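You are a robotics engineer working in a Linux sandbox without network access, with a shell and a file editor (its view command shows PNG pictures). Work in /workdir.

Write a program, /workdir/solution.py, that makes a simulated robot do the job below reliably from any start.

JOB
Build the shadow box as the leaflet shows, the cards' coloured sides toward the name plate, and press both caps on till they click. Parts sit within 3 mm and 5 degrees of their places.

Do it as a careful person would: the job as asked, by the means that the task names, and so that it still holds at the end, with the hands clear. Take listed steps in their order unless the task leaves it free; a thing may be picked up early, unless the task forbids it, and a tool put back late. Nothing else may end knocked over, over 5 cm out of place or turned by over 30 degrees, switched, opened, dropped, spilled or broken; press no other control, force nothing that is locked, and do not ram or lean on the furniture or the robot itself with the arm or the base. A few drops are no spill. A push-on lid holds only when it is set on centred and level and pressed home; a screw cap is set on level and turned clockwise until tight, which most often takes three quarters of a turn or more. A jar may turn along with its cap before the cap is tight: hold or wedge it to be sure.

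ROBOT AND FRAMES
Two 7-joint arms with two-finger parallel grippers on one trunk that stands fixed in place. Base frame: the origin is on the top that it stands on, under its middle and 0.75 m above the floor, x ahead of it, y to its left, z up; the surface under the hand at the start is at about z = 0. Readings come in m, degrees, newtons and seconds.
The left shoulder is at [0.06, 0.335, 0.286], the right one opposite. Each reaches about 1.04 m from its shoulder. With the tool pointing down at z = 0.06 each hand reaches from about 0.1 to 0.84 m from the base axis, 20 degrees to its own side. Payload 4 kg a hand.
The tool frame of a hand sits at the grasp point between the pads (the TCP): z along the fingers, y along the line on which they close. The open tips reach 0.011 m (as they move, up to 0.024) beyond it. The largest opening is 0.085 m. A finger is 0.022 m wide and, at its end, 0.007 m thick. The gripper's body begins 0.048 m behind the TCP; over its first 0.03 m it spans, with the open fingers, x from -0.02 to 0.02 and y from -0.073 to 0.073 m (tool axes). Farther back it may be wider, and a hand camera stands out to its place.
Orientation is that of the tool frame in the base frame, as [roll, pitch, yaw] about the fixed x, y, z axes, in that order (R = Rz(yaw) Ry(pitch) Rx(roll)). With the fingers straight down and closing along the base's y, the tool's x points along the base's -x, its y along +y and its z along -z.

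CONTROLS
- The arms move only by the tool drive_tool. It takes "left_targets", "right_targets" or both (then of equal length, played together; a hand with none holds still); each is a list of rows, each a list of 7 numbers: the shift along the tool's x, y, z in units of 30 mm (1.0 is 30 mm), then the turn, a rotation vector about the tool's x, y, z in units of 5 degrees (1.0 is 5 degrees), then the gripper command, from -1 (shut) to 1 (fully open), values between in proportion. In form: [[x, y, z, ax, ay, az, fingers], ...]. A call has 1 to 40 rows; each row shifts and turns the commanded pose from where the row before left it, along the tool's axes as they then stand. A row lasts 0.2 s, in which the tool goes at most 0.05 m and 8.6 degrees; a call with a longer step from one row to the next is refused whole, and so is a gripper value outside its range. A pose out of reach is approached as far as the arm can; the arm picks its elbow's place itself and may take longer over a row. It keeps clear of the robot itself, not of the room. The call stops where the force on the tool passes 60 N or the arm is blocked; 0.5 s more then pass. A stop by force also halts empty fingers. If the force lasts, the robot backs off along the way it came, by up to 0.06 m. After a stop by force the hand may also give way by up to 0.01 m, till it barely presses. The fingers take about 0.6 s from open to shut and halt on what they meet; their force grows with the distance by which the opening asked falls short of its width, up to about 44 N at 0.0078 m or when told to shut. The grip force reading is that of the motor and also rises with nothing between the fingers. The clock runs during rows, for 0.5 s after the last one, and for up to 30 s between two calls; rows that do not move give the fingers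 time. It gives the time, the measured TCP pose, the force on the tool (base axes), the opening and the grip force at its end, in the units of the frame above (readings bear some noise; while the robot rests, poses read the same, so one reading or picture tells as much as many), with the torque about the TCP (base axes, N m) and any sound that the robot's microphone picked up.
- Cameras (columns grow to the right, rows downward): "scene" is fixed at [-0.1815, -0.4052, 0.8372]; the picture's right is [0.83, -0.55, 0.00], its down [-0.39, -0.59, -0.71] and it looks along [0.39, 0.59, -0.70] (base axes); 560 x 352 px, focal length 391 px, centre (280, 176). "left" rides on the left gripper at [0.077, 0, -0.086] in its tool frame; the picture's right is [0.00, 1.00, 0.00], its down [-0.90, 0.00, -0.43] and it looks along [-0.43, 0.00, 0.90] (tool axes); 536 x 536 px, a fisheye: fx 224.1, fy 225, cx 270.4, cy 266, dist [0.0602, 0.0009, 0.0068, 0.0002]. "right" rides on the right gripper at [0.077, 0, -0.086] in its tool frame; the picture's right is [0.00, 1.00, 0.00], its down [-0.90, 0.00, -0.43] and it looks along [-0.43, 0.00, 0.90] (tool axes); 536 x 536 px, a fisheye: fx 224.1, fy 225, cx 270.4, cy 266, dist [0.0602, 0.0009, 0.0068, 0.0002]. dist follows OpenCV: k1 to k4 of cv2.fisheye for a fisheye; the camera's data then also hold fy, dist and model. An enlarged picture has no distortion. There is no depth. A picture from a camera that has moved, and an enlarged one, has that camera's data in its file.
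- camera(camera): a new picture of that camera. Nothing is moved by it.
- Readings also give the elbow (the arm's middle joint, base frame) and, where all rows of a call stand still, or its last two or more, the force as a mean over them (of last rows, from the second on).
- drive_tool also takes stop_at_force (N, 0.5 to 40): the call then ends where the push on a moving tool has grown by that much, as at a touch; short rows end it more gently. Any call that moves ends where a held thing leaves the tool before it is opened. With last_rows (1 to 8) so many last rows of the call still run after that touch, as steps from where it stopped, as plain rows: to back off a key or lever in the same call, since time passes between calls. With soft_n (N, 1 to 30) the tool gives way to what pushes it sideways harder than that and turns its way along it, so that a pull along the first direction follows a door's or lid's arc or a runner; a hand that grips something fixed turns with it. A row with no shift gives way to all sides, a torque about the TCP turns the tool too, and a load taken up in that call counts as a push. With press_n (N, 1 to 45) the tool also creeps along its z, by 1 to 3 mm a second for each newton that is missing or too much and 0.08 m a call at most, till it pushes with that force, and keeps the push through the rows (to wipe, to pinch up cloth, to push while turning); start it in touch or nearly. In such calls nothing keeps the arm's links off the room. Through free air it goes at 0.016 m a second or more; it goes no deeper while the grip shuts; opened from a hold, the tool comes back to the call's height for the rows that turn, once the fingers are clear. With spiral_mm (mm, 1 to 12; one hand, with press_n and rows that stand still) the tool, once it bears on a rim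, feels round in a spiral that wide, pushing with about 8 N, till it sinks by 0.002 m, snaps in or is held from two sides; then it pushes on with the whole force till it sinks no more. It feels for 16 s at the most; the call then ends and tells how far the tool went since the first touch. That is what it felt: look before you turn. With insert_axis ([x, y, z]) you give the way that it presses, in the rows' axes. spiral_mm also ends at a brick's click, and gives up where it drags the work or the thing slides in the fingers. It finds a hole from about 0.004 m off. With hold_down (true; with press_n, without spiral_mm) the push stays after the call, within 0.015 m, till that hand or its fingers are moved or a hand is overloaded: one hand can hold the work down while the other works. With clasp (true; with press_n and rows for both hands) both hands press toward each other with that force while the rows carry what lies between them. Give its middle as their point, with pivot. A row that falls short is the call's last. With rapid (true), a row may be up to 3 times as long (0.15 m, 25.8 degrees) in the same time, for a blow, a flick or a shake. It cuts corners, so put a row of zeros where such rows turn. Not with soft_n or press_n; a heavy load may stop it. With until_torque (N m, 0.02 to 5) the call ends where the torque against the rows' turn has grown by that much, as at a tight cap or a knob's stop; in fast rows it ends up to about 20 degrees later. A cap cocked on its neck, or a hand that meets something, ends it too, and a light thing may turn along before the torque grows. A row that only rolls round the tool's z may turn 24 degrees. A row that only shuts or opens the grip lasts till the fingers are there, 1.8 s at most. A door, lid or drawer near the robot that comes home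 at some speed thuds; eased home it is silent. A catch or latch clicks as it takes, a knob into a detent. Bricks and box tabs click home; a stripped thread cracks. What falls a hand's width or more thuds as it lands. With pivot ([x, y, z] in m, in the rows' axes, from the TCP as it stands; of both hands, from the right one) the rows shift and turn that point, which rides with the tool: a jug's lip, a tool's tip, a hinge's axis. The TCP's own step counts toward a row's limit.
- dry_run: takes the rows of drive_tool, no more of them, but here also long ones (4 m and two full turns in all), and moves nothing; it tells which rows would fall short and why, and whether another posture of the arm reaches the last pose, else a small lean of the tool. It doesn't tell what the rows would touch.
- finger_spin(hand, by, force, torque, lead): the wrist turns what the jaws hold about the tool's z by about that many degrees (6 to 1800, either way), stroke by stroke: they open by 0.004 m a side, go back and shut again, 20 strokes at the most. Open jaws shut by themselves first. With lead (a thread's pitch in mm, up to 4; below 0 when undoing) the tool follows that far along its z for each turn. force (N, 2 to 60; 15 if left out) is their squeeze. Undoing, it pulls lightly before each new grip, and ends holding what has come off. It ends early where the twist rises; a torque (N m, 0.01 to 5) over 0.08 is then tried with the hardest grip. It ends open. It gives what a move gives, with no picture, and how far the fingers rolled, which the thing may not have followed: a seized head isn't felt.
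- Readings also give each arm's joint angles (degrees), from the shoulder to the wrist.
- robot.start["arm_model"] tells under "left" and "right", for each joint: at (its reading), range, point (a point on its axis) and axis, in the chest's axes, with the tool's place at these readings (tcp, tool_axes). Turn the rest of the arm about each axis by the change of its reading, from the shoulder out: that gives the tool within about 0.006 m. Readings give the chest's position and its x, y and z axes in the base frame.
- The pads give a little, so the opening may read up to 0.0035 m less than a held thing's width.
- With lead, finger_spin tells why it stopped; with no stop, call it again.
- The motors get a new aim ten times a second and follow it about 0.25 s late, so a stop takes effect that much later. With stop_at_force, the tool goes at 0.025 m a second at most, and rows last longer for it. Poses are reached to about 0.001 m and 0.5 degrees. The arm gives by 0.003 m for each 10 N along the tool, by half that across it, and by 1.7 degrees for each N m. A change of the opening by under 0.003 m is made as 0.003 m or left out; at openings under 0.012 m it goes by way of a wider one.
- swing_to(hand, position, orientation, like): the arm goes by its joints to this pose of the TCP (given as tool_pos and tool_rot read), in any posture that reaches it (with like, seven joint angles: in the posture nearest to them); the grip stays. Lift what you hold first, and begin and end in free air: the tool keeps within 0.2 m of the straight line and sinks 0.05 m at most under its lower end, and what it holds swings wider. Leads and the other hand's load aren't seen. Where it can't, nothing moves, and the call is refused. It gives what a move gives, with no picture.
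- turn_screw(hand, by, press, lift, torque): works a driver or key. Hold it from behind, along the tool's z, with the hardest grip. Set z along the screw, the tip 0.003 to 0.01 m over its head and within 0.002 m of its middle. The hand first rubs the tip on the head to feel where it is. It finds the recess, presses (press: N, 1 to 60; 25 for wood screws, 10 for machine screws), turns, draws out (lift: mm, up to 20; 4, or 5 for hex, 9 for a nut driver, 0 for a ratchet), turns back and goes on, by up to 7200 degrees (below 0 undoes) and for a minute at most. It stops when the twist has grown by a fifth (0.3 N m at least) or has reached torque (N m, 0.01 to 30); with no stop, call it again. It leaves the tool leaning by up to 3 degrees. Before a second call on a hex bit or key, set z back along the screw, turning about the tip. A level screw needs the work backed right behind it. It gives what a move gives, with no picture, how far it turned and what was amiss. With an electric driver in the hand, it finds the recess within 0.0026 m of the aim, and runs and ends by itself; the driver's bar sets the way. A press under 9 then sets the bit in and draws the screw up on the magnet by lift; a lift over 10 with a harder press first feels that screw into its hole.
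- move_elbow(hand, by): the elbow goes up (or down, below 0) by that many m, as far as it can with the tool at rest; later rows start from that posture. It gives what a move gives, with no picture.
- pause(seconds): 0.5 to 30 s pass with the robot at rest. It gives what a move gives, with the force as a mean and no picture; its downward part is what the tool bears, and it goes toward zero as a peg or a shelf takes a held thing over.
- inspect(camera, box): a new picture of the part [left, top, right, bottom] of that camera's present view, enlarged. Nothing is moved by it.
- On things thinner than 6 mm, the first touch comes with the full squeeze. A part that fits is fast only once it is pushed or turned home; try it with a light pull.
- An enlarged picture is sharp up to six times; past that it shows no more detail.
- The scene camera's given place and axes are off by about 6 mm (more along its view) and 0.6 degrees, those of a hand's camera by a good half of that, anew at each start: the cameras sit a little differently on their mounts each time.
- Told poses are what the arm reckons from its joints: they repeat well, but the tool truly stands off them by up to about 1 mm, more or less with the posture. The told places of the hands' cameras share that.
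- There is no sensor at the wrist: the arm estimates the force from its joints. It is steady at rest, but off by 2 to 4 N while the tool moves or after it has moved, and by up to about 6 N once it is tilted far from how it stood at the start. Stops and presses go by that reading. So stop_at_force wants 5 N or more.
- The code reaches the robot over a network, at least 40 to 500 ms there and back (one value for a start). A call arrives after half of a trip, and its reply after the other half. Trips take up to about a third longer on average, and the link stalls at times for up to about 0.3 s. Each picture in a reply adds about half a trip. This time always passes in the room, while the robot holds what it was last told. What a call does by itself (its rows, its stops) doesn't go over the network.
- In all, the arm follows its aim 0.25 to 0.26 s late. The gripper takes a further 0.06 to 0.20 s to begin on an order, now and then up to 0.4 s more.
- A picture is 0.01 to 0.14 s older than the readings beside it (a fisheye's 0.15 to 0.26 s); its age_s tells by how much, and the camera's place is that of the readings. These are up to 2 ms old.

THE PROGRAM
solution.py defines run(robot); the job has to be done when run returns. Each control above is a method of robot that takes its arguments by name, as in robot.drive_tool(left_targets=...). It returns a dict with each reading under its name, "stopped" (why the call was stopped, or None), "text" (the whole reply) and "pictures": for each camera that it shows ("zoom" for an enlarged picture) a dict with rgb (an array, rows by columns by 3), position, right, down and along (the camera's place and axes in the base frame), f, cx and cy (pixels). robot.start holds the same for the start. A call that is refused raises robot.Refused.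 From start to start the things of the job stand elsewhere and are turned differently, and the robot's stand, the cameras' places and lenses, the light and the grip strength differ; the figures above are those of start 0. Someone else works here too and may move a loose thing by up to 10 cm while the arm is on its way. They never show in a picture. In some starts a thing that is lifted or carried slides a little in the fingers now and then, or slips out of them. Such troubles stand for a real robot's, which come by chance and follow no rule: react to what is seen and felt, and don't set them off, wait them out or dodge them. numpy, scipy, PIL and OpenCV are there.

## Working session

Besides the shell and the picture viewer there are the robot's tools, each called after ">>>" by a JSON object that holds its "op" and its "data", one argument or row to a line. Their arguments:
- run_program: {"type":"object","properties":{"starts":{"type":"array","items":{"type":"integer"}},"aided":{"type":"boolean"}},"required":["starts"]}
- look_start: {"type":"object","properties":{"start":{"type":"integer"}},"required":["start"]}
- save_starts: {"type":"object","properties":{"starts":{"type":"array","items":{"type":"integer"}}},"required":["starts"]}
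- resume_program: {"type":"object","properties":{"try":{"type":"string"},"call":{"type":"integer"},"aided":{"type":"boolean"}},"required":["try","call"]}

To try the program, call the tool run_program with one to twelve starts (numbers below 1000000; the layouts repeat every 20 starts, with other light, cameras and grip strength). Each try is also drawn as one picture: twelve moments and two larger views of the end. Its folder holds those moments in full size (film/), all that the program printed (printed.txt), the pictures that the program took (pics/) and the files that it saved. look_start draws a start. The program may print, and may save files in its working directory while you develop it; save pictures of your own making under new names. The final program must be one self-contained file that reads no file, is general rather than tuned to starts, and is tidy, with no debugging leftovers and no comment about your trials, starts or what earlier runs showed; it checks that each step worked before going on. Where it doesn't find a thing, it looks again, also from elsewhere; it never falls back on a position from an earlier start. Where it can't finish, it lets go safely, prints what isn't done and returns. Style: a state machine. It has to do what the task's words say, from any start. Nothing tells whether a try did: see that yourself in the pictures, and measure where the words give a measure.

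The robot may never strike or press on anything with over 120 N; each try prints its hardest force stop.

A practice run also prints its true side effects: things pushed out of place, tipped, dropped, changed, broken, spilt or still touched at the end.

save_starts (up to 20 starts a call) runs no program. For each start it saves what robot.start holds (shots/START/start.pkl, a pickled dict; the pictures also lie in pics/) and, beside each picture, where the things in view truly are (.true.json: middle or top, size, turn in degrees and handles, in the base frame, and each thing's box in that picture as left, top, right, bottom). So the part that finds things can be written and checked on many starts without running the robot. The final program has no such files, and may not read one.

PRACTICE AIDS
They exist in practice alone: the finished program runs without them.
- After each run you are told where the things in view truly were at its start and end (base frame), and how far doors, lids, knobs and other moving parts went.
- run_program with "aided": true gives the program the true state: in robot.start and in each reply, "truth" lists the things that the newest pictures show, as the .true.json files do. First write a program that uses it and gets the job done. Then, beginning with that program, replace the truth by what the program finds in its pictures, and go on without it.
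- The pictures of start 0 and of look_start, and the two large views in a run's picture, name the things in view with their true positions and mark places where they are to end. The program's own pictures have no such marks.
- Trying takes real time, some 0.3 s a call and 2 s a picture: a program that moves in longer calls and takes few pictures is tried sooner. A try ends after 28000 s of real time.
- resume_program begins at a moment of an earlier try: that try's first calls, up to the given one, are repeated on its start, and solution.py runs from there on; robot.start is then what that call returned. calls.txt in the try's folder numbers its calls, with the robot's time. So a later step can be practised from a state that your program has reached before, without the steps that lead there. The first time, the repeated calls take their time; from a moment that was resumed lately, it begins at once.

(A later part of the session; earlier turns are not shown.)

```bash
cd /workdir; cat src/42_cards.py src/45_parts.py
```

```text
# ------------------------------------------------------------------ the cards
# A card's axes: x along its top edge, y toward its white back, the origin in the middle of the top edge.

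CARD_HALF, CARD_HEIGHT, CARD_THICKNESS = 80 * MM, 110 * MM, 3 * MM
BACK = CARD_THICKNESS / 2
CARD_CORNERS = np.array([(x, 0, z) for x in (-CARD_HALF, CARD_HALF) for z in (-CARD_HEIGHT, 0)])
STAND_PITCH, STAND_FLOOR, CLAMP_TOP = 36 * MM, 8 * MM, 30 * MM
STAND_TOP = STAND_FLOOR + CARD_HEIGHT
STAND_BOX = box_corners((-0.115, -0.14, 0), (0.115, 0.14, 0))
# The leaflet's order, from the back slot to the name plate: each colour's hue and its least and greatest saturation.
CARD_COLOURS = {"blue": (207, 0.18, 0.6), "pink": (346, 0.12, 0.36), "orange": (24, 0.48, 0.9), "red": (358, 0.38, 0.85),
                "purple": (278, 0.27, 0.8), "teal": (179, 0.14, 0.9), "gold": (48, 0.16, 0.8)}
CARD_NAMES = list(CARD_COLOURS)


def white_from(name):
    """Where the white layer begins: the sky is printed on white card, the others are of two layers."""
    return -BACK if name == "blue" else 0.0


def stand_layers(places):
    """The looks of the stand, with cards at the given distances from its middle."""
    return [(STAND_TOP, "line", 0.7, [(-0.078, 0.078, y - 0.002, y + 0.002) for y in places]),
            (STAND_FLOOR, "vivid", 0.3, [(-0.088, 0.088, -0.123, 0.123)])]


def white_ridge(view, T, xs, ys):
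    """How much whiter than its two sides the picture is, on a grid in the x-y plane of T; masked where it is hidden."""
    points = apply(T, np.dstack([*np.meshgrid(xs, ys, indexing="ij"), np.zeros((len(xs), len(ys)))]))
    middle, left, right = (view.sample(view.project(points + side * MM * T[:3, 1]), view.image[..., 3]) for side in (0, -2.2, 2.2))
    return np.ma.array(np.clip(middle - np.maximum(left, right), -10, 60), mask=~view.shows(points))


def white_lines(view, T, sideways, slant, count):
    """The plainest white lines in the x-y plane of T that run within `slant` of its x axis, as poses along them."""
    step = 0.25 * MM
    xs, slopes = np.arange(-70, 71, 2) * MM, np.arange(-slant, slant, 0.2 * DEG)
    ys = np.arange(-sideways - xs[-1] * slant, sideways + xs[-1] * slant, step)
    ridge = ndimage.uniform_filter1d(white_ridge(view, T, xs, ys).filled(0), 5, axis=1)
    shifts = np.round(np.outer(slopes, xs) / step).astype(int)
    strength = np.array([np.mean([np.roll(row, -n) for row, n in zip(ridge, moves)], 0) for moves in shifts])
    strength[:, np.abs(ys) > sideways] = -np.inf
    lines = []
    for _ in range(count):
        slope, place = np.unravel_index(strength.argmax(), strength.shape)
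        lines.append(T @ shift(y=ys[place]) @ turn(Z, slopes[slope]))
        strength[:, np.abs(ys - ys[place]) < 4 * MM] = -np.inf
    return lines


def fit_top_edge(view, guess, front):
    """Moves a card sideways till the white layer of its top edge fits. Gives the pose and the share that fits."""
    outline = np.vstack([edge((-CARD_HALF, y, 0), (CARD_HALF, y, 0), side * Y, LESS_WHITE, 3 * MM, 6 * MM)
                         for y, side in ((front, -1), (BACK, 1))])
    return fit_outline(view, lambda _: outline, [guess], [0, MM, 0, 0, 0, DEG], (1, 1, 1))


def colour_miss(colour, hue, least, most):
    """How unlike a hue within a range of saturations a colour is; about 1 for a fair match."""
    red, green, blue = colour / colour.max()
    tint = complex(red - (green + blue) / 2, 0.866 * (green - blue)) * np.exp(-1j * hue * DEG)
    tint *= np.ptp([red, green, blue]) / max(abs(tint), 1e-6)
    return min(abs(tint - np.clip(tint.real, least, most)) / (0.02 + 0.1 * abs(tint)), 5.0)


def back_miss(colour):
    """The same for a card's white back, which may look warm in the light from the stand, but never cool."""
    red, _, blue = colour = colour / colour.max()
    return np.clip(max((np.ptp(colour) - 0.24) / 0.06, (blue - red - 0.06) / 0.05), 0, 5)


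def card_miss(view, T, name):
    """How unlike the named card, with its coloured side toward -y, the card at T looks. 0 to 1 is a fair match."""
    def colour(y, z):
        points = apply(T, [(x, y, z) for x in np.linspace(-0.07, 0.07, 40)])
        seen = view.shows(points)
        return np.median(view.colours(points[seen] if seen.any() else points), 0) + 1

    eye, white = apply(inv(T), view.eye), colour(BACK / 2, 0)
    layer = colour(-0.55 * BACK, 0) / white
    if white_from(name) == 0:
        # A white back in the shade has nearly the hue of gold, but it is darker.
        layer = colour_miss(layer, *CARD_COLOURS[name]) + (name == "gold") * ramp(layer.max(), 0.85, 0.6)
    else:
        layer = min(5.0, np.abs(np.log(layer)).max() / 0.05)
    face = colour(np.copysign(BACK, eye[1]), -6 * MM) / white
    face = colour_miss(face, *CARD_COLOURS[name]) if eye[1] < 0 else back_miss(face)
    weight = ramp(abs(eye[1]) / eye[2], 0.1, 0.25)
    return (layer + weight * face) / (1 + weight)


def read_card(views, guess, sideways):
    """Traces the top edge near a guess in the first view.

    Gives for each of the leaflet's cards how unlike it that card looks, and its pose if it is that one.
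    """
    line = white_lines(views[0], guess, sideways, 3 * DEG, 1)[0]
    fits = {front: [fit_top_edge(views[0], line @ shift(y=y), front) for y in (-BACK / 2, 0)] for front in (0.0, -BACK)}

    def reading(name, T, share):
        miss = np.average([card_miss(view, T, name) for view in views], weights=[view.focal[0] for view in views])
        return miss + 4 * ramp(share, 0.7, 0.2), T

    return {name: min((reading(name, *fit) for fit in fits[white_from(name)]), key=lambda pair: pair[0]) for name in CARD_NAMES}


# Cards on the stand, seen from two sides

def top_edge(views, first, second):
    """The top edge of a card that shows as the first line in one view and as the second in the other, or None."""
    normal = np.cross(first[:3, 0], first[:3, 3] - views[0].eye)
    rays = apply(second, np.outer((-CARD_HALF, CARD_HALF), X)) - views[1].eye
    ends = views[1].eye + rays * ((views[0].eye - views[1].eye) @ normal / (rays @ normal))[:, None]
    if not np.all((ends[:, 2] > STAND_TOP - 0.02) & (ends[:, 2] < STAND_TOP + 0.045)):
        return None
    along, xs = unit(ends[1] - ends[0]), np.arange(-135, 135, 0.5) * MM
    across = unit(np.cross(Z, along))
    line = pose(np.column_stack([along, across, np.cross(along, across)]), ends.mean(0))
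    white = np.ma.array([white_ridge(view, line, xs, np.array([-0.4, 0, 0.4]) * MM).max(1) > 20 for view in views])
    middle = xs[ndimage.uniform_filter1d((white - 0.5).filled(0).sum(0), np.sum(np.abs(xs) < CARD_HALF), mode="constant").argmax()]
    return line @ shift(x=middle) if white[:, np.abs(xs - middle) < CARD_HALF].mean(1).filled(0).min() > 0.6 else None


def standing_cards(views, stand):
    """The poses of the cards whose top edges show in both views, whichever way they face."""
    lines = [enumerate(white_lines(view, stand, 0.165, 12 * DEG, 12), 12 * i) for i, view in enumerate(views)]
    edges = [({i, j}, top_edge(views, first, second)) for (i, first), (j, second) in itertools.product(*lines)]
    cards, explained = [], set()
    for pair, T in sorted((entry for entry in edges if entry[1] is not None), key=lambda entry: off_stand(entry[1])):
        if not pair & explained:
            in_slot = off_stand(T) < 7 * MM
            explained |= pair if in_slot else set()
            cards.append(levelled(T, STAND_TOP) if in_slot else leaning(views, T))
    return [T for T in cards if T is not None]


def off_stand(T):
    """How far a card's top edge is from the height that it has in a slot of the stand."""
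    return np.abs(apply(T, CARD_CORNERS[1::2])[:, 2] - STAND_TOP).max()


def leaning(views, T):
    """The pose of a card that doesn't stand in its slot, or None if no card can have that top edge.

    It is turned about that edge till it rests on the table, the stand or a clamp, and its ends show where they should.
    """
    ends = np.vstack([edge((x, 0, -0.005), (x, 0, -0.075), unit(x * X), ANY_STEP) for x in (-CARD_HALF, CARD_HALF)])

    def floating(T):
        return np.abs(apply(T, CARD_CORNERS)[:, 2].min() - np.array([0, STAND_FLOOR, CLAMP_TOP])).min() / (3 * MM)

    def evidence(T):
        return np.mean([find_edges(view, T, ends, 1.2 * MM, 5)[-1] for view in views]) - 0.3 * floating(T) ** 2

    poses = [T @ turn(X, angle) for angle in np.arange(-45, 46) * DEG]
    return max((T for T in poses if floating(T) < 1), key=evidence, default=None)


# A card seen edge-on from beyond one end, as the hand that takes it sees it

def corners_from(eye):
    """A card's bottom and top corners at the end that is nearer to the eye, and the top corner at its far end."""
    end = np.copysign(CARD_HALF, eye[0])
    return np.array([(end, 0, -CARD_HEIGHT), (end, 0, 0), (-end, 0, 0)])


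def sight_angles(eye, points):
    return np.arctan2(points[..., 0] - eye[0], eye[2] - points[..., 2])


def corner_marks(view, T, corner):
    """The sight angles near a corner's at which the look of the card's edge changes sharply, each with what it is worth."""
    eye = apply(inv(T), view.eye)
    distance, expected = np.linalg.norm(corner - eye), sight_angles(eye, corner)
    angles = expected + np.arange(-0.03, 0.03, 0.5 * distance / view.focal[0]) / distance
    rays = np.column_stack([np.sin(angles), 0 * angles, -np.cos(angles)])
    to_top = eye[2] / np.maximum(-rays[:, 2], 0.05)
    to_end = (abs(eye[0]) - CARD_HALF) / np.maximum(-np.sign(eye[0]) * rays[:, 0], 1e-3)
    depths = np.maximum(to_top, np.minimum(to_end, np.linalg.norm(corners_from(eye)[0] - eye)))
    places = eye * [1, 0, 1] + depths[:, None] * rays

    def steps(y):
        look = np.log(view.colours(apply(T, places[:, None] + np.linspace(y - 0.45, y + 0.45, 7)[:, None] * MM * Y)).mean(1) + 30)
        sharp, soft = (ndimage.gaussian_filter1d(look, width, axis=0, order=1) for width in (2.5, 9))
        return np.linalg.norm(sharp - soft, axis=1)

    strength = np.hypot(steps(-0.7), steps(0.7))
    peaks = (strength == ndimage.maximum_filter1d(strength, 25)) & view.shows(apply(T, places))
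    noise = np.percentile(strength, 35) + 1e-4
    if corner[2] < 0 or (eye[0] - corner[0]) * corner[0] < 0:
        # Where the card ends, a step that runs on to both sides belongs to what lies behind it.
        strength = strength - 1.4 * ndimage.maximum_filter1d(np.minimum(steps(-3.2), steps(3.2)), 9)
    worth = np.log(np.clip(strength / noise, 1, 25))
    rank = np.where(peaks, worth - np.abs(angles - expected) * distance / 0.015, -np.inf)
    return [(angles[i], worth[i]) for i in np.argsort(-rank)[:4] if peaks[i] and worth[i] > 1]


def fit_corners(view, guess, corners, slack, pivot=0 * X):
    """Moves a card within its plane till its corners lie on marks.

    slack is the expected slide along its x and z and the expected swing about the pivot.
    Gives the pose and which of the corners were found.
    """
    eye = apply(inv(guess), view.eye)
    scale, order = np.linalg.norm(corners - eye, axis=1) / (0.2 * MM), np.sign(eye[0])

    def moved(v):
        return shift(*pivot + (v[0] * slack[0], 0, v[1] * slack[1])) @ turn(Y, v[2] * slack[2]) @ shift(*-pivot)

    fits = []
    for marks in itertools.product(*(corner_marks(view, guess, corner) + [(np.nan, 0.8)] for corner in corners)):
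        angles, worth = np.transpose(marks)
        found = np.isfinite(angles)
        if np.all(order * np.diff(angles[found]) < -0.3 * DEG):
            fit = least_squares(lambda v: np.r_[v, ((sight_angles(eye, apply(moved(v), corners)) - angles) * scale)[found]], np.zeros(3))
            fits.append((fit.cost - worth.sum(), guess @ moved(fit.x), found))
    return min(fits, key=lambda fit: fit[0])[1:]


def fit_sides(view, guess, front):
    """Moves a card out of its plane till its two sides and the line between its layers fit. Gives the pose and the share."""
    def outline(eye):
        half, (bottom, near, far) = BACK + 0.05 * MM, corners_from(eye)
        sides = box_outline((-CARD_HALF, -half, -CARD_HEIGHT), (CARD_HALF, half, 0), eye, ANY_STEP, 2 * MM)
        sides[sides[:, 1] > 0, 9:] = DARKER
        layers = [edge(near, end, -Y, LESS_WHITE, 2.5 * MM) for end in (far, bottom) if front == 0]
        return np.vstack([sides[sides[:, 4] == 0]] + layers)

    return fit_outline(view, outline, [guess], [0, 0.5 * MM, 0, 0.7 * DEG, 0, 0.7 * DEG], (1, 0.6, 0.4))


def pads_on(tool, T):
    """The point of a held card about which it swings between the pads, in the card's axes."""
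    way, tcp = (inv(T) @ tool)[:3, 2:].T
    return tcp - way * (tcp[2] + 7 * MM) / way[2]


def fit_held(view, guess, front, corners, slack, slips):
    """Fits a held card by its sides and corners, starting from each of the slips (mm down, degrees of swing).

    The first slip is the likeliest, and no card slides up. Gives the pose and the share of its sides that fits.
    """
    pads, fits = pads_on(view.tool, guess), []
    for drop, swing in slips:
        T, share = fit_sides(view, guess @ shift(*pads - drop * MM * Z) @ turn(Y, swing * DEG) @ shift(*-pads), front)
        for _ in range(2):
            T, found = fit_corners(view, T, corners, slack, pads_on(view.tool, T))
            T, share = fit_sides(view, T, front)
        rise = apply(inv(guess) @ T, pads)[2] - pads[2]
        fits.append((share + 0.05 * found.sum() - 0.06 * bool(fits) - 0.3 * ramp(rise, 2 * MM, 10 * MM), T, share))
    return max(fits, key=lambda fit: fit[0])[1:]


def pinched(held):
    """The pose in the tool's axes that a card takes when the fingers shut on it."""
    normal = np.sign(held[1, 1]) * Y
    along = unit(held[:3, 0] * [1, 0, 1])
    return pose(np.column_stack([along, normal, np.cross(along, normal)]), held[:3, 3] * [1, 0, 1])


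# ------------------------------------------------------------------ the roof
# Its axes: x along the handle, the origin in the middle of the plate's underside.

ROOF_HALF, ROOF_THICKNESS, HOLE_RADIUS = np.array([98, 72]) * MM, 6 * MM, 3.9 * MM
HANDLE_HALF, HANDLE_TOP = np.array([34, 7.7]) * MM, 24 * MM
ROOF_REST, ROOF_TOP = 16 * MM, WALL_TOP + ROOF_THICKNESS
ROOF_RIM = np.array([(*ROOF_HALF * (x, y), 0) for x in (-1, -0.5, 0, 0.5, 1) for y in (-1, 0, 1) if max(abs(x), abs(y)) == 1])


def roof_layers(rest):
    """The looks of the roof where it rests at that height."""
    return [(rest + HANDLE_TOP, "wood", 0.5, [(-0.032, 0.032, -0.006, 0.006)]),
            (rest, "pale", 0.5, [(-0.09, 0.09, 0.025, 0.065), (-0.09, 0.09, -0.065, -0.025),
                                 (-0.09, -0.05, -0.03, 0.03), (0.05, 0.09, -0.03, 0.03)]),
            (rest + HANDLE_TOP, "wood", -0.3, [(-0.045, 0.045, 0.012, 0.02), (-0.045, 0.045, -0.02, -0.012),
                                               (-0.05, -0.041, -0.02, 0.02), (0.041, 0.05, -0.02, 0.02)])]


def handle_outline(eye):
    return box_outline((*-HANDLE_HALF, ROOF_THICKNESS), (*HANDLE_HALF, HANDLE_TOP), eye, LESS_WARM, 2 * MM)


def roof_outline(eye):
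    plate = box_outline((*-ROOF_HALF, 0), (*ROOF_HALF, ROOF_THICKNESS), eye, ANY_STEP, 4 * MM)
    plate = plate[np.abs(plate[:, 5]) < 0.5]
    handle = handle_outline(eye)
    return np.vstack([plate, handle[::3]] + [ring(np.array([x, 0, ROOF_THICKNESS]), HOLE_RADIUS, ANY_STEP, 12) for x in (-PIN_X, PIN_X)])


def lock_roof(view, guess):
    """The roof's pose from a level guess; it may lie aslant, one edge on the table. None where no roof fits."""
    yaws, rest = yaw_of(guess) + np.arange(-20, 21, 2) * DEG, guess[2, 3]
    level = raised(search(view, roof_layers(rest), yaws, around(guess, 0.14), cell=1.5 * MM)[0][1], rest)
    handle = shift(z=HANDLE_TOP)
    starts = [level @ handle @ turn(axis, 8 * DEG) @ inv(handle) for axis in (0 * X, X, -X, Y, -Y)]
    T, share = fit_outline(view, roof_outline, starts, [8 * MM] * 3 + [5 * DEG] * 3, (8, 6, 4, 2.5, 1.5, 1, 0.7), least=1.5)
    return T if share > 0.55 else None


# ------------------------------------------------------------------ the board that the roof and the caps come on
# Its axes: y along its two rails, the origin on the table under its middle.

BOARD_TOP, RAIL_TOP = 8 * MM, 16 * MM
BOARD_LAYERS = [(BOARD_TOP, "wood", 1.0, [(-0.1, 0.1, -0.1, 0.1)]),
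                (BOARD_TOP, "wood", -0.5, [(-0.13, 0.13, 0.115, 0.13), (-0.13, 0.13, -0.13, -0.115),
                                           (0.115, 0.13, -0.13, 0.13), (-0.13, -0.115, -0.13, 0.13)])]
RAIL_EDGES = np.vstack([edge((x + side * 0.004, -0.045, RAIL_TOP), (x + side * 0.004, 0.085, RAIL_TOP), side * X, DARKER)
                        for x in (-0.06, 0.06) for side in (-1, 1)])


def board_outline(eye):
    plate = box_outline((-0.105, -0.11, 0), (0.105, 0.11, BOARD_TOP), eye, LESS_WARM, 6 * MM)
    return np.vstack([plate[np.abs(plate[:, 5]) < 0.5], RAIL_EDGES])


def lock_board(view, near):
    """The pose of the board that lies under or beside a pose. None where no board fits."""
    guess = search(view, BOARD_LAYERS, np.arange(0, 90, 2) * DEG, around(near, 0.3), cell=3 * MM)[0][1]
    starts = [guess @ turn(Z, quarter * np.pi / 2) for quarter in range(4)]
    T, share = fit_outline(view, board_outline, starts, [6 * MM, 6 * MM, 2 * MM, 0, 0, 3 * DEG], (8, 5, 3, 2), least=1.2)
    note('board', share, untwist(T) * S6)
    return levelled(T, 0) if share > 0.55 else None


# ------------------------------------------------------------------ the caps
# A cap's axes: z from its open end to its crown, the origin in the middle of the open end.

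CAP_RADIUS, CAP_SHOULDER, CAP_HEIGHT, CAP_CROWN = 9 * MM, 16 * MM, 20 * MM, 5 * MM
CAP_CORNERS = box_corners((-CAP_RADIUS, -CAP_RADIUS, 0), (CAP_RADIUS, CAP_RADIUS, CAP_HEIGHT))
CAP_BOX = box_corners((-0.017, -0.017, -0.008), (0.017, 0.017, 0.028))
CAP_LAYERS = [(14 * MM, "gold", 1.0, [(-0.008, 0.008, -0.008, 0.008)]),
              (14 * MM, "gold", -0.7, [(-0.02, 0.02, 0.016, 0.02), (-0.02, 0.02, -0.02, -0.016),
                                       (0.016, 0.02, -0.02, 0.02), (-0.02, -0.016, -0.02, 0.02)])]


def turned_outline(eye, radius, shoulder, crown, height):
    """The silhouette of a brass cylinder with a bevelled top, and the rim of its crown."""
    profile = [(0, 0), (radius, 0), (radius, shoulder), (crown, height), (0, height)]
    outward = ring(0 * Z, 1, ANY_STEP, 40)[:, 6:9]
    normals = [unit(outward * (z1 - z0) + Z * (r0 - r1)) for (r0, z0), (r1, z1) in zip(profile, profile[1:])]
    facing = [np.sum(normal * (eye - outward * r - Z * z), 1) > 0 for normal, (r, z) in zip(normals, profile)]
    edges = []
    for i in (1, 2, 3):
        rim = ring(profile[i][1] * Z, profile[i][0], BLUER, 40)
        rim[:, 6:9] = np.where(facing[i][:, None], normals[i - 1], normals[i])
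        edges.append(rim[facing[i - 1] != facing[i]])
    edges.append(ring(height * Z, crown, ANY_STEP, 40)[facing[2] & facing[3]])
    if np.hypot(*eye[:2]) > 2 * radius:
        for side in (-1, 1):
            angle = np.arctan2(eye[1], eye[0]) + side * np.arccos(radius / np.hypot(*eye[:2]))
            out = np.array([np.cos(angle), np.sin(angle), 0])
            edges.append(edge(radius * out, radius * out + shoulder * Z, out, BLUER, radius / 6))
    return np.vstack(edges)


def cap_outline(eye):
    return turned_outline(eye, CAP_RADIUS, CAP_SHOULDER, CAP_CROWN, CAP_HEIGHT)


def pin_outline(eye):
    """The part of a pin that stands above the roof."""
    edges = turned_outline(eye, 3 * MM, PIN_TOP - ROOF_TOP - 2 * MM, 2 * MM, PIN_TOP - ROOF_TOP)
    return edges[edges[:, 2] > 0.5 * MM]


def fit_cap(view, starts, first_reach=3, tilt=4 * DEG, sideways=4 * MM):
    slack = [sideways, sideways, 4 * MM, tilt, tilt, 0]
    return fit_outline(view, cap_outline, starts, slack, (first_reach, 2, 1.2, 0.7, 0.45), least=2.0)


def rested(view, T):
    """The pose of a cap seen at T, given that it stands or lies on the table or on the board. A lying cap's y points up."""
    if tilt_of(T) < 45 * DEG:
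        axes, height = turn(Z, yaw_of(T))[:3, :3], CAP_HEIGHT / 2
    else:
        axis, height = unit(T[:3, 2] * [1, 1, 0]), CAP_RADIUS
        axes = np.column_stack([np.cross(Z, axis), Z, axis])
    middle = apply(T, CAP_HEIGHT / 2 * Z)
    ground = BOARD_TOP if middle[2] - height > 2 * MM else 0.0
    return pose(axes, view.on_level(view.project(middle), ground + height)) @ shift(z=-CAP_HEIGHT / 2)


def lock_cap(view, spot, yaw):
    """The pose of the cap near a spot, lying or else standing at that yaw. None where no cap fits."""
    found = search(view, CAP_LAYERS, [0], around(shift(*spot), 0.05), count=2, cell=MM)
    score, place = max(found, key=lambda hit: hit[0] - 20 * np.linalg.norm(hit[1][:3, 3] - spot))
    lying, fits = [turn(Z, heading) @ turn(Y, np.pi / 2) for heading in np.arange(0, 360, 30) * DEG], []
    for ground in (0, BOARD_TOP):
        centre = shift(*view.on_level(view.project(place[:3, 3] + CAP_LAYERS[0][0] * Z), ground + CAP_RADIUS))
        fits.append(fit_cap(view, [centre @ R @ shift(z=-CAP_RADIUS) for R in lying], tilt=12 * DEG))
        fits += [fit_cap(view, [centre @ flat(0, 0, -CAP_RADIUS, yaw)], first_reach) for first_reach in (2, 4)]
    T, share = max(fits, key=lambda fit: fit[1])
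    note('cap shares', sorted(round(float(f[1]), 2) for f in fits)[::-1][:6], untwist(T) * S6)
    return rested(view, T) if share > 0.55 and share + score > 1.1 else None
```

```bash
cd /workdir; cat src/50_arm.py src/55_hand.py src/58_plan.py
```

```text
# ------------------------------------------------------------------ the arms

class Kinematics:
    """The arm as a ball joint, an elbow and a ball joint: good enough to choose postures and grips."""

    SWIVELS = np.radians(np.arange(-75, 76, 15))

    def __init__(self, model, chest):
        back, points, axes = np.eye(4), [], []
        for angle, point, axis in zip(np.radians(model["at"]), model["point"], model["axis"]):
            point, axis = apply(back, point), back[:3, :3] @ axis
            points.append(point)
            axes.append(axis)
            back = shift(*point) @ turn(unit(axis), -angle) @ shift(*-point) @ back
        tool = back @ pose(np.transpose(model["tool_axes"]), model["tcp"])
        self.signs = np.array([np.sign(axis[1 if i % 2 else 2]) for i, axis in enumerate(axes)])
        self.upright = tool[:3, :3]
        self.shoulder = chest + [points[0][0], points[0][1], points[1][2]]
        self.upper, self.fore, self.hand = np.diff([points[1][2], points[3][2], points[5][2], tool[2, 3]])
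        self.limits = np.radians(model["range"])

    def wrist(self, T):
        return T[:3, 3] - self.hand * T[:3, 2]

    def postures(self, T):
        """Joint angles and elbow places that reach T with the elbow up, one for each swivel."""
        line = self.wrist(T) - self.shoulder
        span = np.linalg.norm(line)
        if not abs(self.upper - self.fore) < span < self.upper + self.fore:
            return np.zeros((0, 7)), np.zeros((0, 3))
        line = line / span
        along = (self.upper ** 2 - self.fore ** 2 + span ** 2) / (2 * span)
        up = unit(Z - line * line[2])
        out = np.outer(np.cos(self.SWIVELS), up) + np.outer(np.sin(self.SWIVELS), np.cross(line, up))
        upper = along * line + np.sqrt(self.upper ** 2 - along ** 2) * out
        fore = unit(line * span - upper)
        hinge = unit(np.cross(upper, fore))
        shoulder = np.stack([np.cross(hinge, unit(upper)), hinge, unit(upper)], -1)
        forearm = np.stack([np.cross(hinge, fore), hinge, fore], -1)
        bend = np.arccos(np.sum(unit(upper) * fore, -1))
        first = self.euler(shoulder, lambda a: np.abs(a[:, 2]))
        last = self.euler(forearm.transpose(0, 2, 1) @ T[:3, :3] @ self.upright.T, lambda a: np.abs(a[:, 0]))
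        return np.column_stack([first, bend, last]) * self.signs, self.shoulder + upper

    @staticmethod
    def euler(R, strain):
        """Of the two z-y-z angle sets of each rotation, the one of less strain."""
        a = np.column_stack([np.arctan2(R[:, 1, 2], R[:, 0, 2]), np.arccos(np.clip(R[:, 2, 2], -1, 1)),
                             np.arctan2(R[:, 2, 1], -R[:, 2, 0])])
        b = wrap(a * [1, -1, 1] + [np.pi, 0, np.pi])
        return np.where((strain(a) <= strain(b))[:, None], a, b)

    def base_balls(self):
        return np.array([[*self.shoulder[:2], z, 0.05] for z in np.linspace(0.03, self.shoulder[2] + 0.03, 7)])

    def arm_balls(self, T, elbows):
        """Balls (x, y, z, radius) that cover the arm from the upper arm on, one set for each elbow place."""
        elbows, wrist = elbows[:, None], self.wrist(T)
        centres = np.concatenate([self.shoulder + (elbows - self.shoulder) * np.linspace(0.2, 1, 6)[:, None],
                                  elbows + (wrist - elbows) * np.linspace(0.2, 1, 5)[:, None]], 1)
        return np.concatenate([centres, np.full(centres.shape[:2] + (1,), 0.048)], -1)


CAMERA_PLACE = (0.077, 0, -0.086)
HAND_BALLS = np.array([[0, 0, -0.25, 0.045], [0, 0, -0.19, 0.045], [0, 0, -0.13, 0.045], [0.05, 0, -0.16, 0.04],
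                       [0, 0.035, -0.075, 0.035], [0, -0.035, -0.075, 0.035], [*CAMERA_PLACE, 0.025], [0, 0, -0.02, 0.022]])
MAST_BALLS = np.array([[0, 0, z, 0.06 if z < 0.15 else 0.035] for z in np.arange(0.03, 0.9, 0.05)])


def hand_balls(T, load=()):
    """Balls that cover the hand, and the points (in the tool's axes) of what it carries, which need less room."""
    balls = np.vstack([HAND_BALLS] + [[*point, -0.01] for point in load])
    return np.c_[apply(T, balls[:, :3]), balls[:, 3]]


def clearance(balls, others):
    """The least distance between the surfaces of two sets of balls."""
    distance = np.linalg.norm(balls[..., :, None, :3] - others[:, :3], axis=-1)
    return (distance - balls[..., :, None, 3] - others[:, 3]).min((-1, -2))


class Trouble(Exception):
    """A step didn't work; the state machine decides what to try next."""


class Hand:
    """One arm with its gripper and its camera."""

    FULL_OPENING = 0.085
    HIGH = 0.34

    def __init__(self, robot, side, readings, room):
        self.robot, self.side, self.readings, self.room = robot, side, readings, room
        self.kinematics = Kinematics(robot.start["arm_model"][side], np.array(robot.start["chest position"]))
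        self.lens = View(robot.start["pictures"][side])
        self.camera = self.told_camera = inv(self.tool) @ self.lens.pose
        self.calibrated = False
        self.aim = self.tool
        self.opening = self.FULL_OPENING
        self.other = None
        self.heard = ""

    # Readings

    def reading(self, name):
        return np.array(self.readings[f"{self.side}_{name}"])

    @property
    def tool(self):
        rotation = Rotation.from_euler("xyz", self.reading("tool_rot"), degrees=True).as_matrix()
        return pose(rotation, self.reading("tool_pos"))

    @property
    def eye(self):
        return apply(self.tool, self.camera[:3, 3])

    @property
    def gap(self):
        return float(self.reading("finger_gap"))

    # Planning

    def obstacles(self, other_too):
        """What this arm has to keep clear of: the mast, the other arm's base and, if asked, the rest of that arm."""
        other = self.other
        balls = [MAST_BALLS, other.kinematics.base_balls()]
        if other_too:
            balls += [hand_balls(other.tool), other.kinematics.arm_balls(other.tool, other.reading("elbow")[None])[0]]
        return np.vstack(balls)

    def strains(self, T, obstacles, load):
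        """The postures that reach T and how awkward each one is (infinite where it won't do)."""
        arm = self.kinematics
        joints, elbows = arm.postures(T)
        balls = hand_balls(T, load)
        if len(joints) == 0 or not self.room.allows(balls):
            return np.zeros((len(arm.SWIVELS), 7)), np.full(len(arm.SWIVELS), np.inf)
        spare = np.minimum(joints - arm.limits[:, 0], arm.limits[:, 1] - joints) / DEG
        spare[:, 3] = np.minimum(4 + 2 * spare[:, 3], joints[:, 3] / DEG - 20)
        room = np.minimum(clearance(arm.arm_balls(T, elbows), obstacles), clearance(balls, np.vstack([obstacles, arm.base_balls()])))
        strain = arm.SWIVELS ** 2 + np.sum(ramp(spare, 25, 0) ** 2, 1) + ramp(room, 0.06, 0.015) ** 2
        return joints, np.where((spare.min(1) > 4) & (room > 0.022), strain, np.inf)

    def strain(self, poses, obstacles, load=()):
        """How awkward it is to pass through the poses with little swinging of the elbow, and the joints to begin with.

        The load is taken up at the first pose.
        """
        swivels = self.kinematics.SWIVELS
        first, total = self.strains(poses[0], obstacles, ())
        last = first
        for T in poses[1:]:
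            if np.isinf(total).all():
                break
            joints, strain = self.strains(T, obstacles, load)
            steps = total + 8 * np.subtract.outer(swivels, swivels) ** 2
            steps[np.abs(np.subtract.outer(joints[:, 6], last[:, 6])) > np.pi / 2] = np.inf
            first, last, total = first[steps.argmin(1)], joints, np.maximum(steps.min(1), strain)
        return total.min(), first[total.argmin()] if np.isfinite(total.min()) else None

    def in_reach(self, poses):
        rows = [self.row(a, b) for a, b in zip([self.aim] + list(poses), poses)]
        return "short" not in self.robot.dry_run(**{self.side + "_targets": rows})["text"]

    def gate(self, T):
        """A high pose near T, well within reach, at which a swing may begin or end."""
        T = at_height(T, max(T[2, 3], self.HIGH))
        x, y, z = self.kinematics.wrist(T) - self.kinematics.shoulder
        out = np.hypot(x, y)
        wanted = np.clip(out, 0.2, np.sqrt(max(0.66 ** 2 - z ** 2, 0.05)))
        return shift(x * (wanted / out - 1), y * (wanted / out - 1)) @ T

    def vantages(self, target, distance, sight=-Z, spread=25 * DEG, other_too=True):
        """Tool poses from which the camera sees `target` from about that far along about `sight`, the best first."""
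        obstacles, line = self.obstacles(other_too), np.array([-np.sin(12 * DEG), 0, np.cos(12 * DEG)])
        found = []
        for heading in np.arange(0, 360, 20) * DEG:
            for pitch in np.arange(-60, 61, 12) * DEG:
                T = turn(Z, heading) @ turn(Y, pitch) @ FINGERS_DOWN
                off = np.arccos(np.clip(T[:3, :3] @ line @ unit(sight), -1, 1))
                if off <= spread:
                    T[:3, 3] = target - T[:3, :3] @ (self.camera[:3, 3] + distance * line)
                    strain = self.strain([T], obstacles)[0] if T[2, 3] > self.room.PARTS_TOP + 0.03 else np.inf
                    if np.isfinite(strain):
                        found.append((strain + 3 * off ** 2 + 0.3 * pitch ** 2 + 0.15 * apart(self.aim, T)[1], len(found), T))
        return [T for _, _, T in sorted(found)]

    # Moving

    def row(self, start, goal):
        v = untwist(inv(start) @ goal)
        return [float(n) for n in (*v[:3] / 0.03, *v[3:] / (5 * DEG), 2 * self.opening / self.FULL_OPENING - 1)]

    def drive(self, poses, **options):
        """Plays one row for each pose. Gives the reason of a stop, or None."""
        for first in range(0, len(poses), 40):
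            part = poses[first:first + 40]
            rows = [self.row(a, b) for a, b in zip([self.aim] + part, part)]
            reply = self.robot.drive_tool(**{self.side + "_targets": rows}, **options)
            self.readings.update(reply)
            self.heard += str(reply.get("heard", ""))
            self.aim = part[-1]
            distance, angle = apart(self.aim, self.tool)
            if reply["stopped"] or distance > 15 * MM or angle > 4 * DEG:
                self.aim = self.tool
                return reply["stopped"] or "fell short"
        return None

    def move(self, *goals, speed=0.2, rest=1, **options):
        """Goes through the poses in straight lines. Gives the reason of a stop, or None."""
        poses = []
        for start, goal in zip((self.aim,) + goals, goals):
            poses += between(start, goal, 0.2 * speed, 8 * DEG)
        return self.drive(poses + [goals[-1]] * rest, **options)

    def go(self, *goals, **options):
        stop = self.move(*goals, **options)
        if stop:
            raise Trouble(f"the {self.side} hand was stopped: {stop}")

    def settle(self, goal, points):
        """Goes to a pose and corrects it till the points (in the tool's axes) read as being in their places."""
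        for _ in range(4):
            self.go(goal @ inv(self.tool) @ self.aim, speed=0.08)
            if np.abs(apply(goal, points) - apply(self.tool, points))[:, :2].max() < 0.5 * MM:
                break

    def set_opening(self, opening):
        self.opening = opening
        self.drive([self.aim] * 4)

    def press(self, force, lift, **options):
        """Pushes down till that force is reached, takes the push off again and lifts the hand."""
        self.drive([self.aim] * 10, press_n=force, **options)
        note('pressed', self.readings['text'][:300] if options else '', untwist(inv(self.aim) @ self.tool) * S6)
        self.aim = self.tool
        self.move(raised(self.aim, lift + 0.55 * MM * force), speed=0.06)
        note('relieved', untwist(inv(self.aim) @ self.tool) * S6, self.reading('contact_force'))
        self.aim = self.tool

    def rise(self):
        """Takes the hand up, clear of everything on the table."""
        if self.aim[2, 3] < self.HIGH - 0.01:
            self.move(at_height(self.aim, max(self.aim[2, 3], self.room.PARTS_TOP + 0.04)), self.gate(self.aim), rest=0)

    def travel(self, goal, like=None):
        """Takes the empty hand to a pose in free air, with the arm in an easy posture."""
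        obstacles = self.obstacles(True)
        if like is None and apart(self.aim, goal)[0] < 0.2 and min(self.aim[2, 3], goal[2, 3]) > self.room.PARTS_TOP + 0.03:
            way = between(self.aim, goal, 0.05, 30 * DEG)
            if self.strain([self.aim] + way, obstacles)[0] < 1 and self.in_reach(way):
                return self.go(goal)
        self.rise()
        gate = self.gate(goal)
        way = [at_height(goal, max(goal[2, 3], self.room.PARTS_TOP + 0.04)), goal]
        joints = self.strain([gate] + way, obstacles)[1]
        joints = like if joints is None else joints
        if joints is None:
            raise Trouble(f"the {self.side} hand has no way to its goal")
        angles = Rotation.from_matrix(gate[:3, :3]).as_euler("xyz", degrees=True)
        try:
            reply = self.robot.swing_to(hand=self.side, position=gate[:3, 3].tolist(), orientation=angles.tolist(),
                                        like=np.degrees(joints).tolist())
        except self.robot.Refused as refusal:
            raise Trouble(f"the {self.side} arm can't swing there: {refusal}")
        self.readings.update(reply)
        self.aim = gate if apart(gate, self.tool)[0] < 3 * MM else self.tool
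        if apart(self.aim, goal)[0] > MM:
            if not self.in_reach(way):
                raise Trouble(f"the {self.side} hand can't reach its goal")
            self.go(*way)

    def visit(self, poses):
        """Travels to the first of the poses that the arm can get to."""
        for goal in poses[:4]:
            try:
                return self.travel(goal)
            except Trouble:
                continue
        raise Trouble(f"the {self.side} hand finds no place to look from")

    @property
    def parking_place(self):
        x, y, _ = self.kinematics.shoulder
        return np.array([x + 0.2, 2 * y, self.HIGH + 0.02])

    @property
    def parked(self):
        return np.linalg.norm(self.aim[:3, 3] - self.parking_place) < 0.02

    def park(self):
        """Takes the hand out to its own side, away from the other arm's work."""
        if not self.parked:
            places = [flat(*self.parking_place, yaw) @ FINGERS_DOWN for yaw in np.arange(4) * np.pi / 2]
            obstacles = self.obstacles(False)
            self.visit(sorted(places, key=lambda T: self.strain([T], obstacles)[0] + 0.1 * apart(self.aim, T)[1]))

    # Looking

    def look(self, points=None):
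        """A new picture, taken once the arm is at rest: the whole view, or an enlarged one that holds the points."""
        self.readings.update(self.robot.pause(seconds=0.5))
        if points is None:
            picture = self.robot.camera(camera=self.side)["pictures"][self.side]
        else:
            picture = self.robot.inspect(camera=self.side, box=self.box_around(points))["pictures"]["zoom"]
        return View(picture, self.tool @ self.camera, self.tool, self.gap)

    def box_around(self, points):
        """The box in the fisheye picture whose enlargement just holds the points."""
        local = apply(inv(self.tool @ self.camera), points)
        plane = np.clip(local[:, :2] / np.maximum(local[:, 2:], 1e-3), -1.6, 1.6)
        middle, half = (plane.min(0) + plane.max(0)) / 2, max(np.ptp(plane, axis=0).max() / 2, 0.2)
        wanted = np.r_[middle - half, middle + half]
        window = wanted.copy()
        for _ in range(12):
            box = np.clip(self.lens.pixels(np.c_[window.reshape(2, 2), [1, 1]]).ravel(), 0, self.lens.size[0])
            rays = self.lens.directions([(u, v) for u in np.linspace(box[0], box[2], 5) for v in np.linspace(box[1], box[3], 5)])
            shown = rays[:, :2] / np.maximum(rays[:, 2:], 0.2)
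            window += 0.4 * (wanted - np.r_[shown.min(0), shown.max(0)])
        return [int(round(n)) for n in box]


class Room:
    """The space that the hands may use. The leaflet's easel rises beyond the parts, so they keep high out there."""

    PARTS_TOP = 0.145
    EASEL_TOP = 0.27

    def __init__(self):
        self.parts_end = 0.42

    def allows(self, balls):
        beyond = balls[:, 0] + 0.8 * np.abs(balls[:, 3]) - self.parts_end
        floor = np.clip(1.45 * beyond, 0, self.EASEL_TOP)
        return bool(np.all((balls[:, 2] - balls[:, 3] > floor) & (beyond < 0.3)))


# ------------------------------------------------------------------ planning a carry

CARRY_HEIGHT = 0.162


def tips_at(point, heading=0.0, lean=0.0, opening=0.0):
    """The tool's pose that puts the fingertips at a point. The camera stands out toward `heading`; `lean` tips it down."""
    return shift(*point) @ turn(Z, heading) @ turn(Y, lean) @ FINGERS_DOWN @ shift(z=-finger_reach(opening))


class Plan:
    """Which hand takes a part, how it holds it (the tool's pose in the part's axes) and how it carries it.

    `seat` is the part's pose in the frame's axes at the end; it is let go `let_go_height` above that.
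    """

    def __init__(self, hand, part, grip, seat, let_go_height, spin, detour, stand_off):
        self.hand, self.part, self.grip, self.seat, self.let_go_height = hand, part, grip, seat, let_go_height
        self.spin, self.detour, self.stand_off = spin, detour, stand_off
        self.key = hand.side, grip.tobytes(), let_go_height
        self.joints = None

    def over(self, T, up=Z):
        """The part's pose when it is lifted from T till it passes over everything."""
        return shift(*up / up[2] * (CARRY_HEIGHT - apply(T, self.part.corners)[:, 2].min())) @ T

    def hover(self, frame):
        """The part's pose short of its seat, at which the camera sees both it and the frame."""
        target = self.over(frame @ self.seat)
        stand_off = self.stand_off * (1, 0.85, 0.7)[self.part.troubles % 3]
        return shift(*-stand_off * unit((target @ self.grip)[:3, 0] * [1, 1, 0])) @ target

    def way(self, start, goal, back=False):
        """The tool's poses that carry the part from one pose to another, turning it the planned way round."""
        half = -self.spin / 2 if back else self.spin / 2
        spin = half + wrap(yaw_of(goal) - yaw_of(start) - half)
        start, goal = start @ self.grip, goal @ self.grip
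        rest = untwist(inv(turn(Z, spin) @ start) @ goal)[3:]
        distance = apart(start, goal)[0]
        count = int(max(3, (abs(spin) + np.linalg.norm(rest)) / (25 * DEG), distance / 0.07))
        poses = []
        for share in np.linspace(0, 1, count + 1)[1:]:
            T = turn(Z, share * spin) @ start @ turn(rest, share)
            bulge = min(self.detour, distance) * np.sin(np.pi * share)
            T[:3, 3] = (1 - share) * start[:3, 3] + share * goal[:3, 3] + bulge * X
            poses.append(T)
        return poses

    def route(self, frame):
        """All of the tool's poses from the grasp to the release."""
        source, lifted, target = self.part.pose, self.over(self.part.pose, self.part.up), frame @ self.seat
        return ([source @ self.grip, lifted @ self.grip] + self.way(lifted, self.hover(frame)) +
                [self.over(target) @ self.grip, raised(target, self.let_go_height) @ self.grip])


def draft_plans(hand, part, frame):
    """The plans whose two ends the hand reaches, each with the strain there and what it costs besides."""
    obstacles = hand.obstacles(False)
    for cost, grip in part.grips():
        at_source = hand.strain([part.pose @ grip], obstacles)[0]
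        for seat, height in itertools.product(part.seats, part.let_go_heights(grip)) if np.isfinite(at_source) else ():
            at_ends = max(at_source, hand.strain([raised(frame @ seat, height) @ grip], obstacles)[0])
            short = wrap(yaw_of(frame @ seat) - yaw_of(part.pose))
            spins = (short, short - np.copysign(2 * np.pi, short)) if np.isfinite(at_ends) else ()
            for spin, detour, stand_off in itertools.product(spins, (0, 0.08), part.stand_offs):
                extra = 30 * height + 0.03 * abs(spin) + detour + 20 * (part.stand_offs[0] - stand_off) + 0.15 * hand.parked
                yield at_ends, cost + extra, Plan(hand, part, grip, seat, height, spin, detour, stand_off)


def make_plans(hands, part, frame, count=6):
    """The easiest ways to bring a part to a seat, the best first, leaving out those that the arm has refused."""
    drafts, found = [draft for hand in hands for draft in draft_plans(hand, part, frame)], {}
    for at_ends, cost, plan in sorted(drafts, key=lambda draft: draft[0] + draft[1]):
        if sum(total <= at_ends + cost for total, _ in found.values()) >= count:
            break
        to_beat = found.get(plan.key, (np.inf,))[0]
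        if at_ends + cost < to_beat and plan.key not in part.refused:
            load = apply(inv(plan.grip), part.corners)
            strain, plan.joints = plan.hand.strain(plan.route(frame), plan.hand.obstacles(False), load)
            if strain + cost < to_beat:
                found[plan.key] = strain + cost, plan
    return [plan for _, plan in sorted(found.values(), key=lambda entry: entry[0])[:count]]
```

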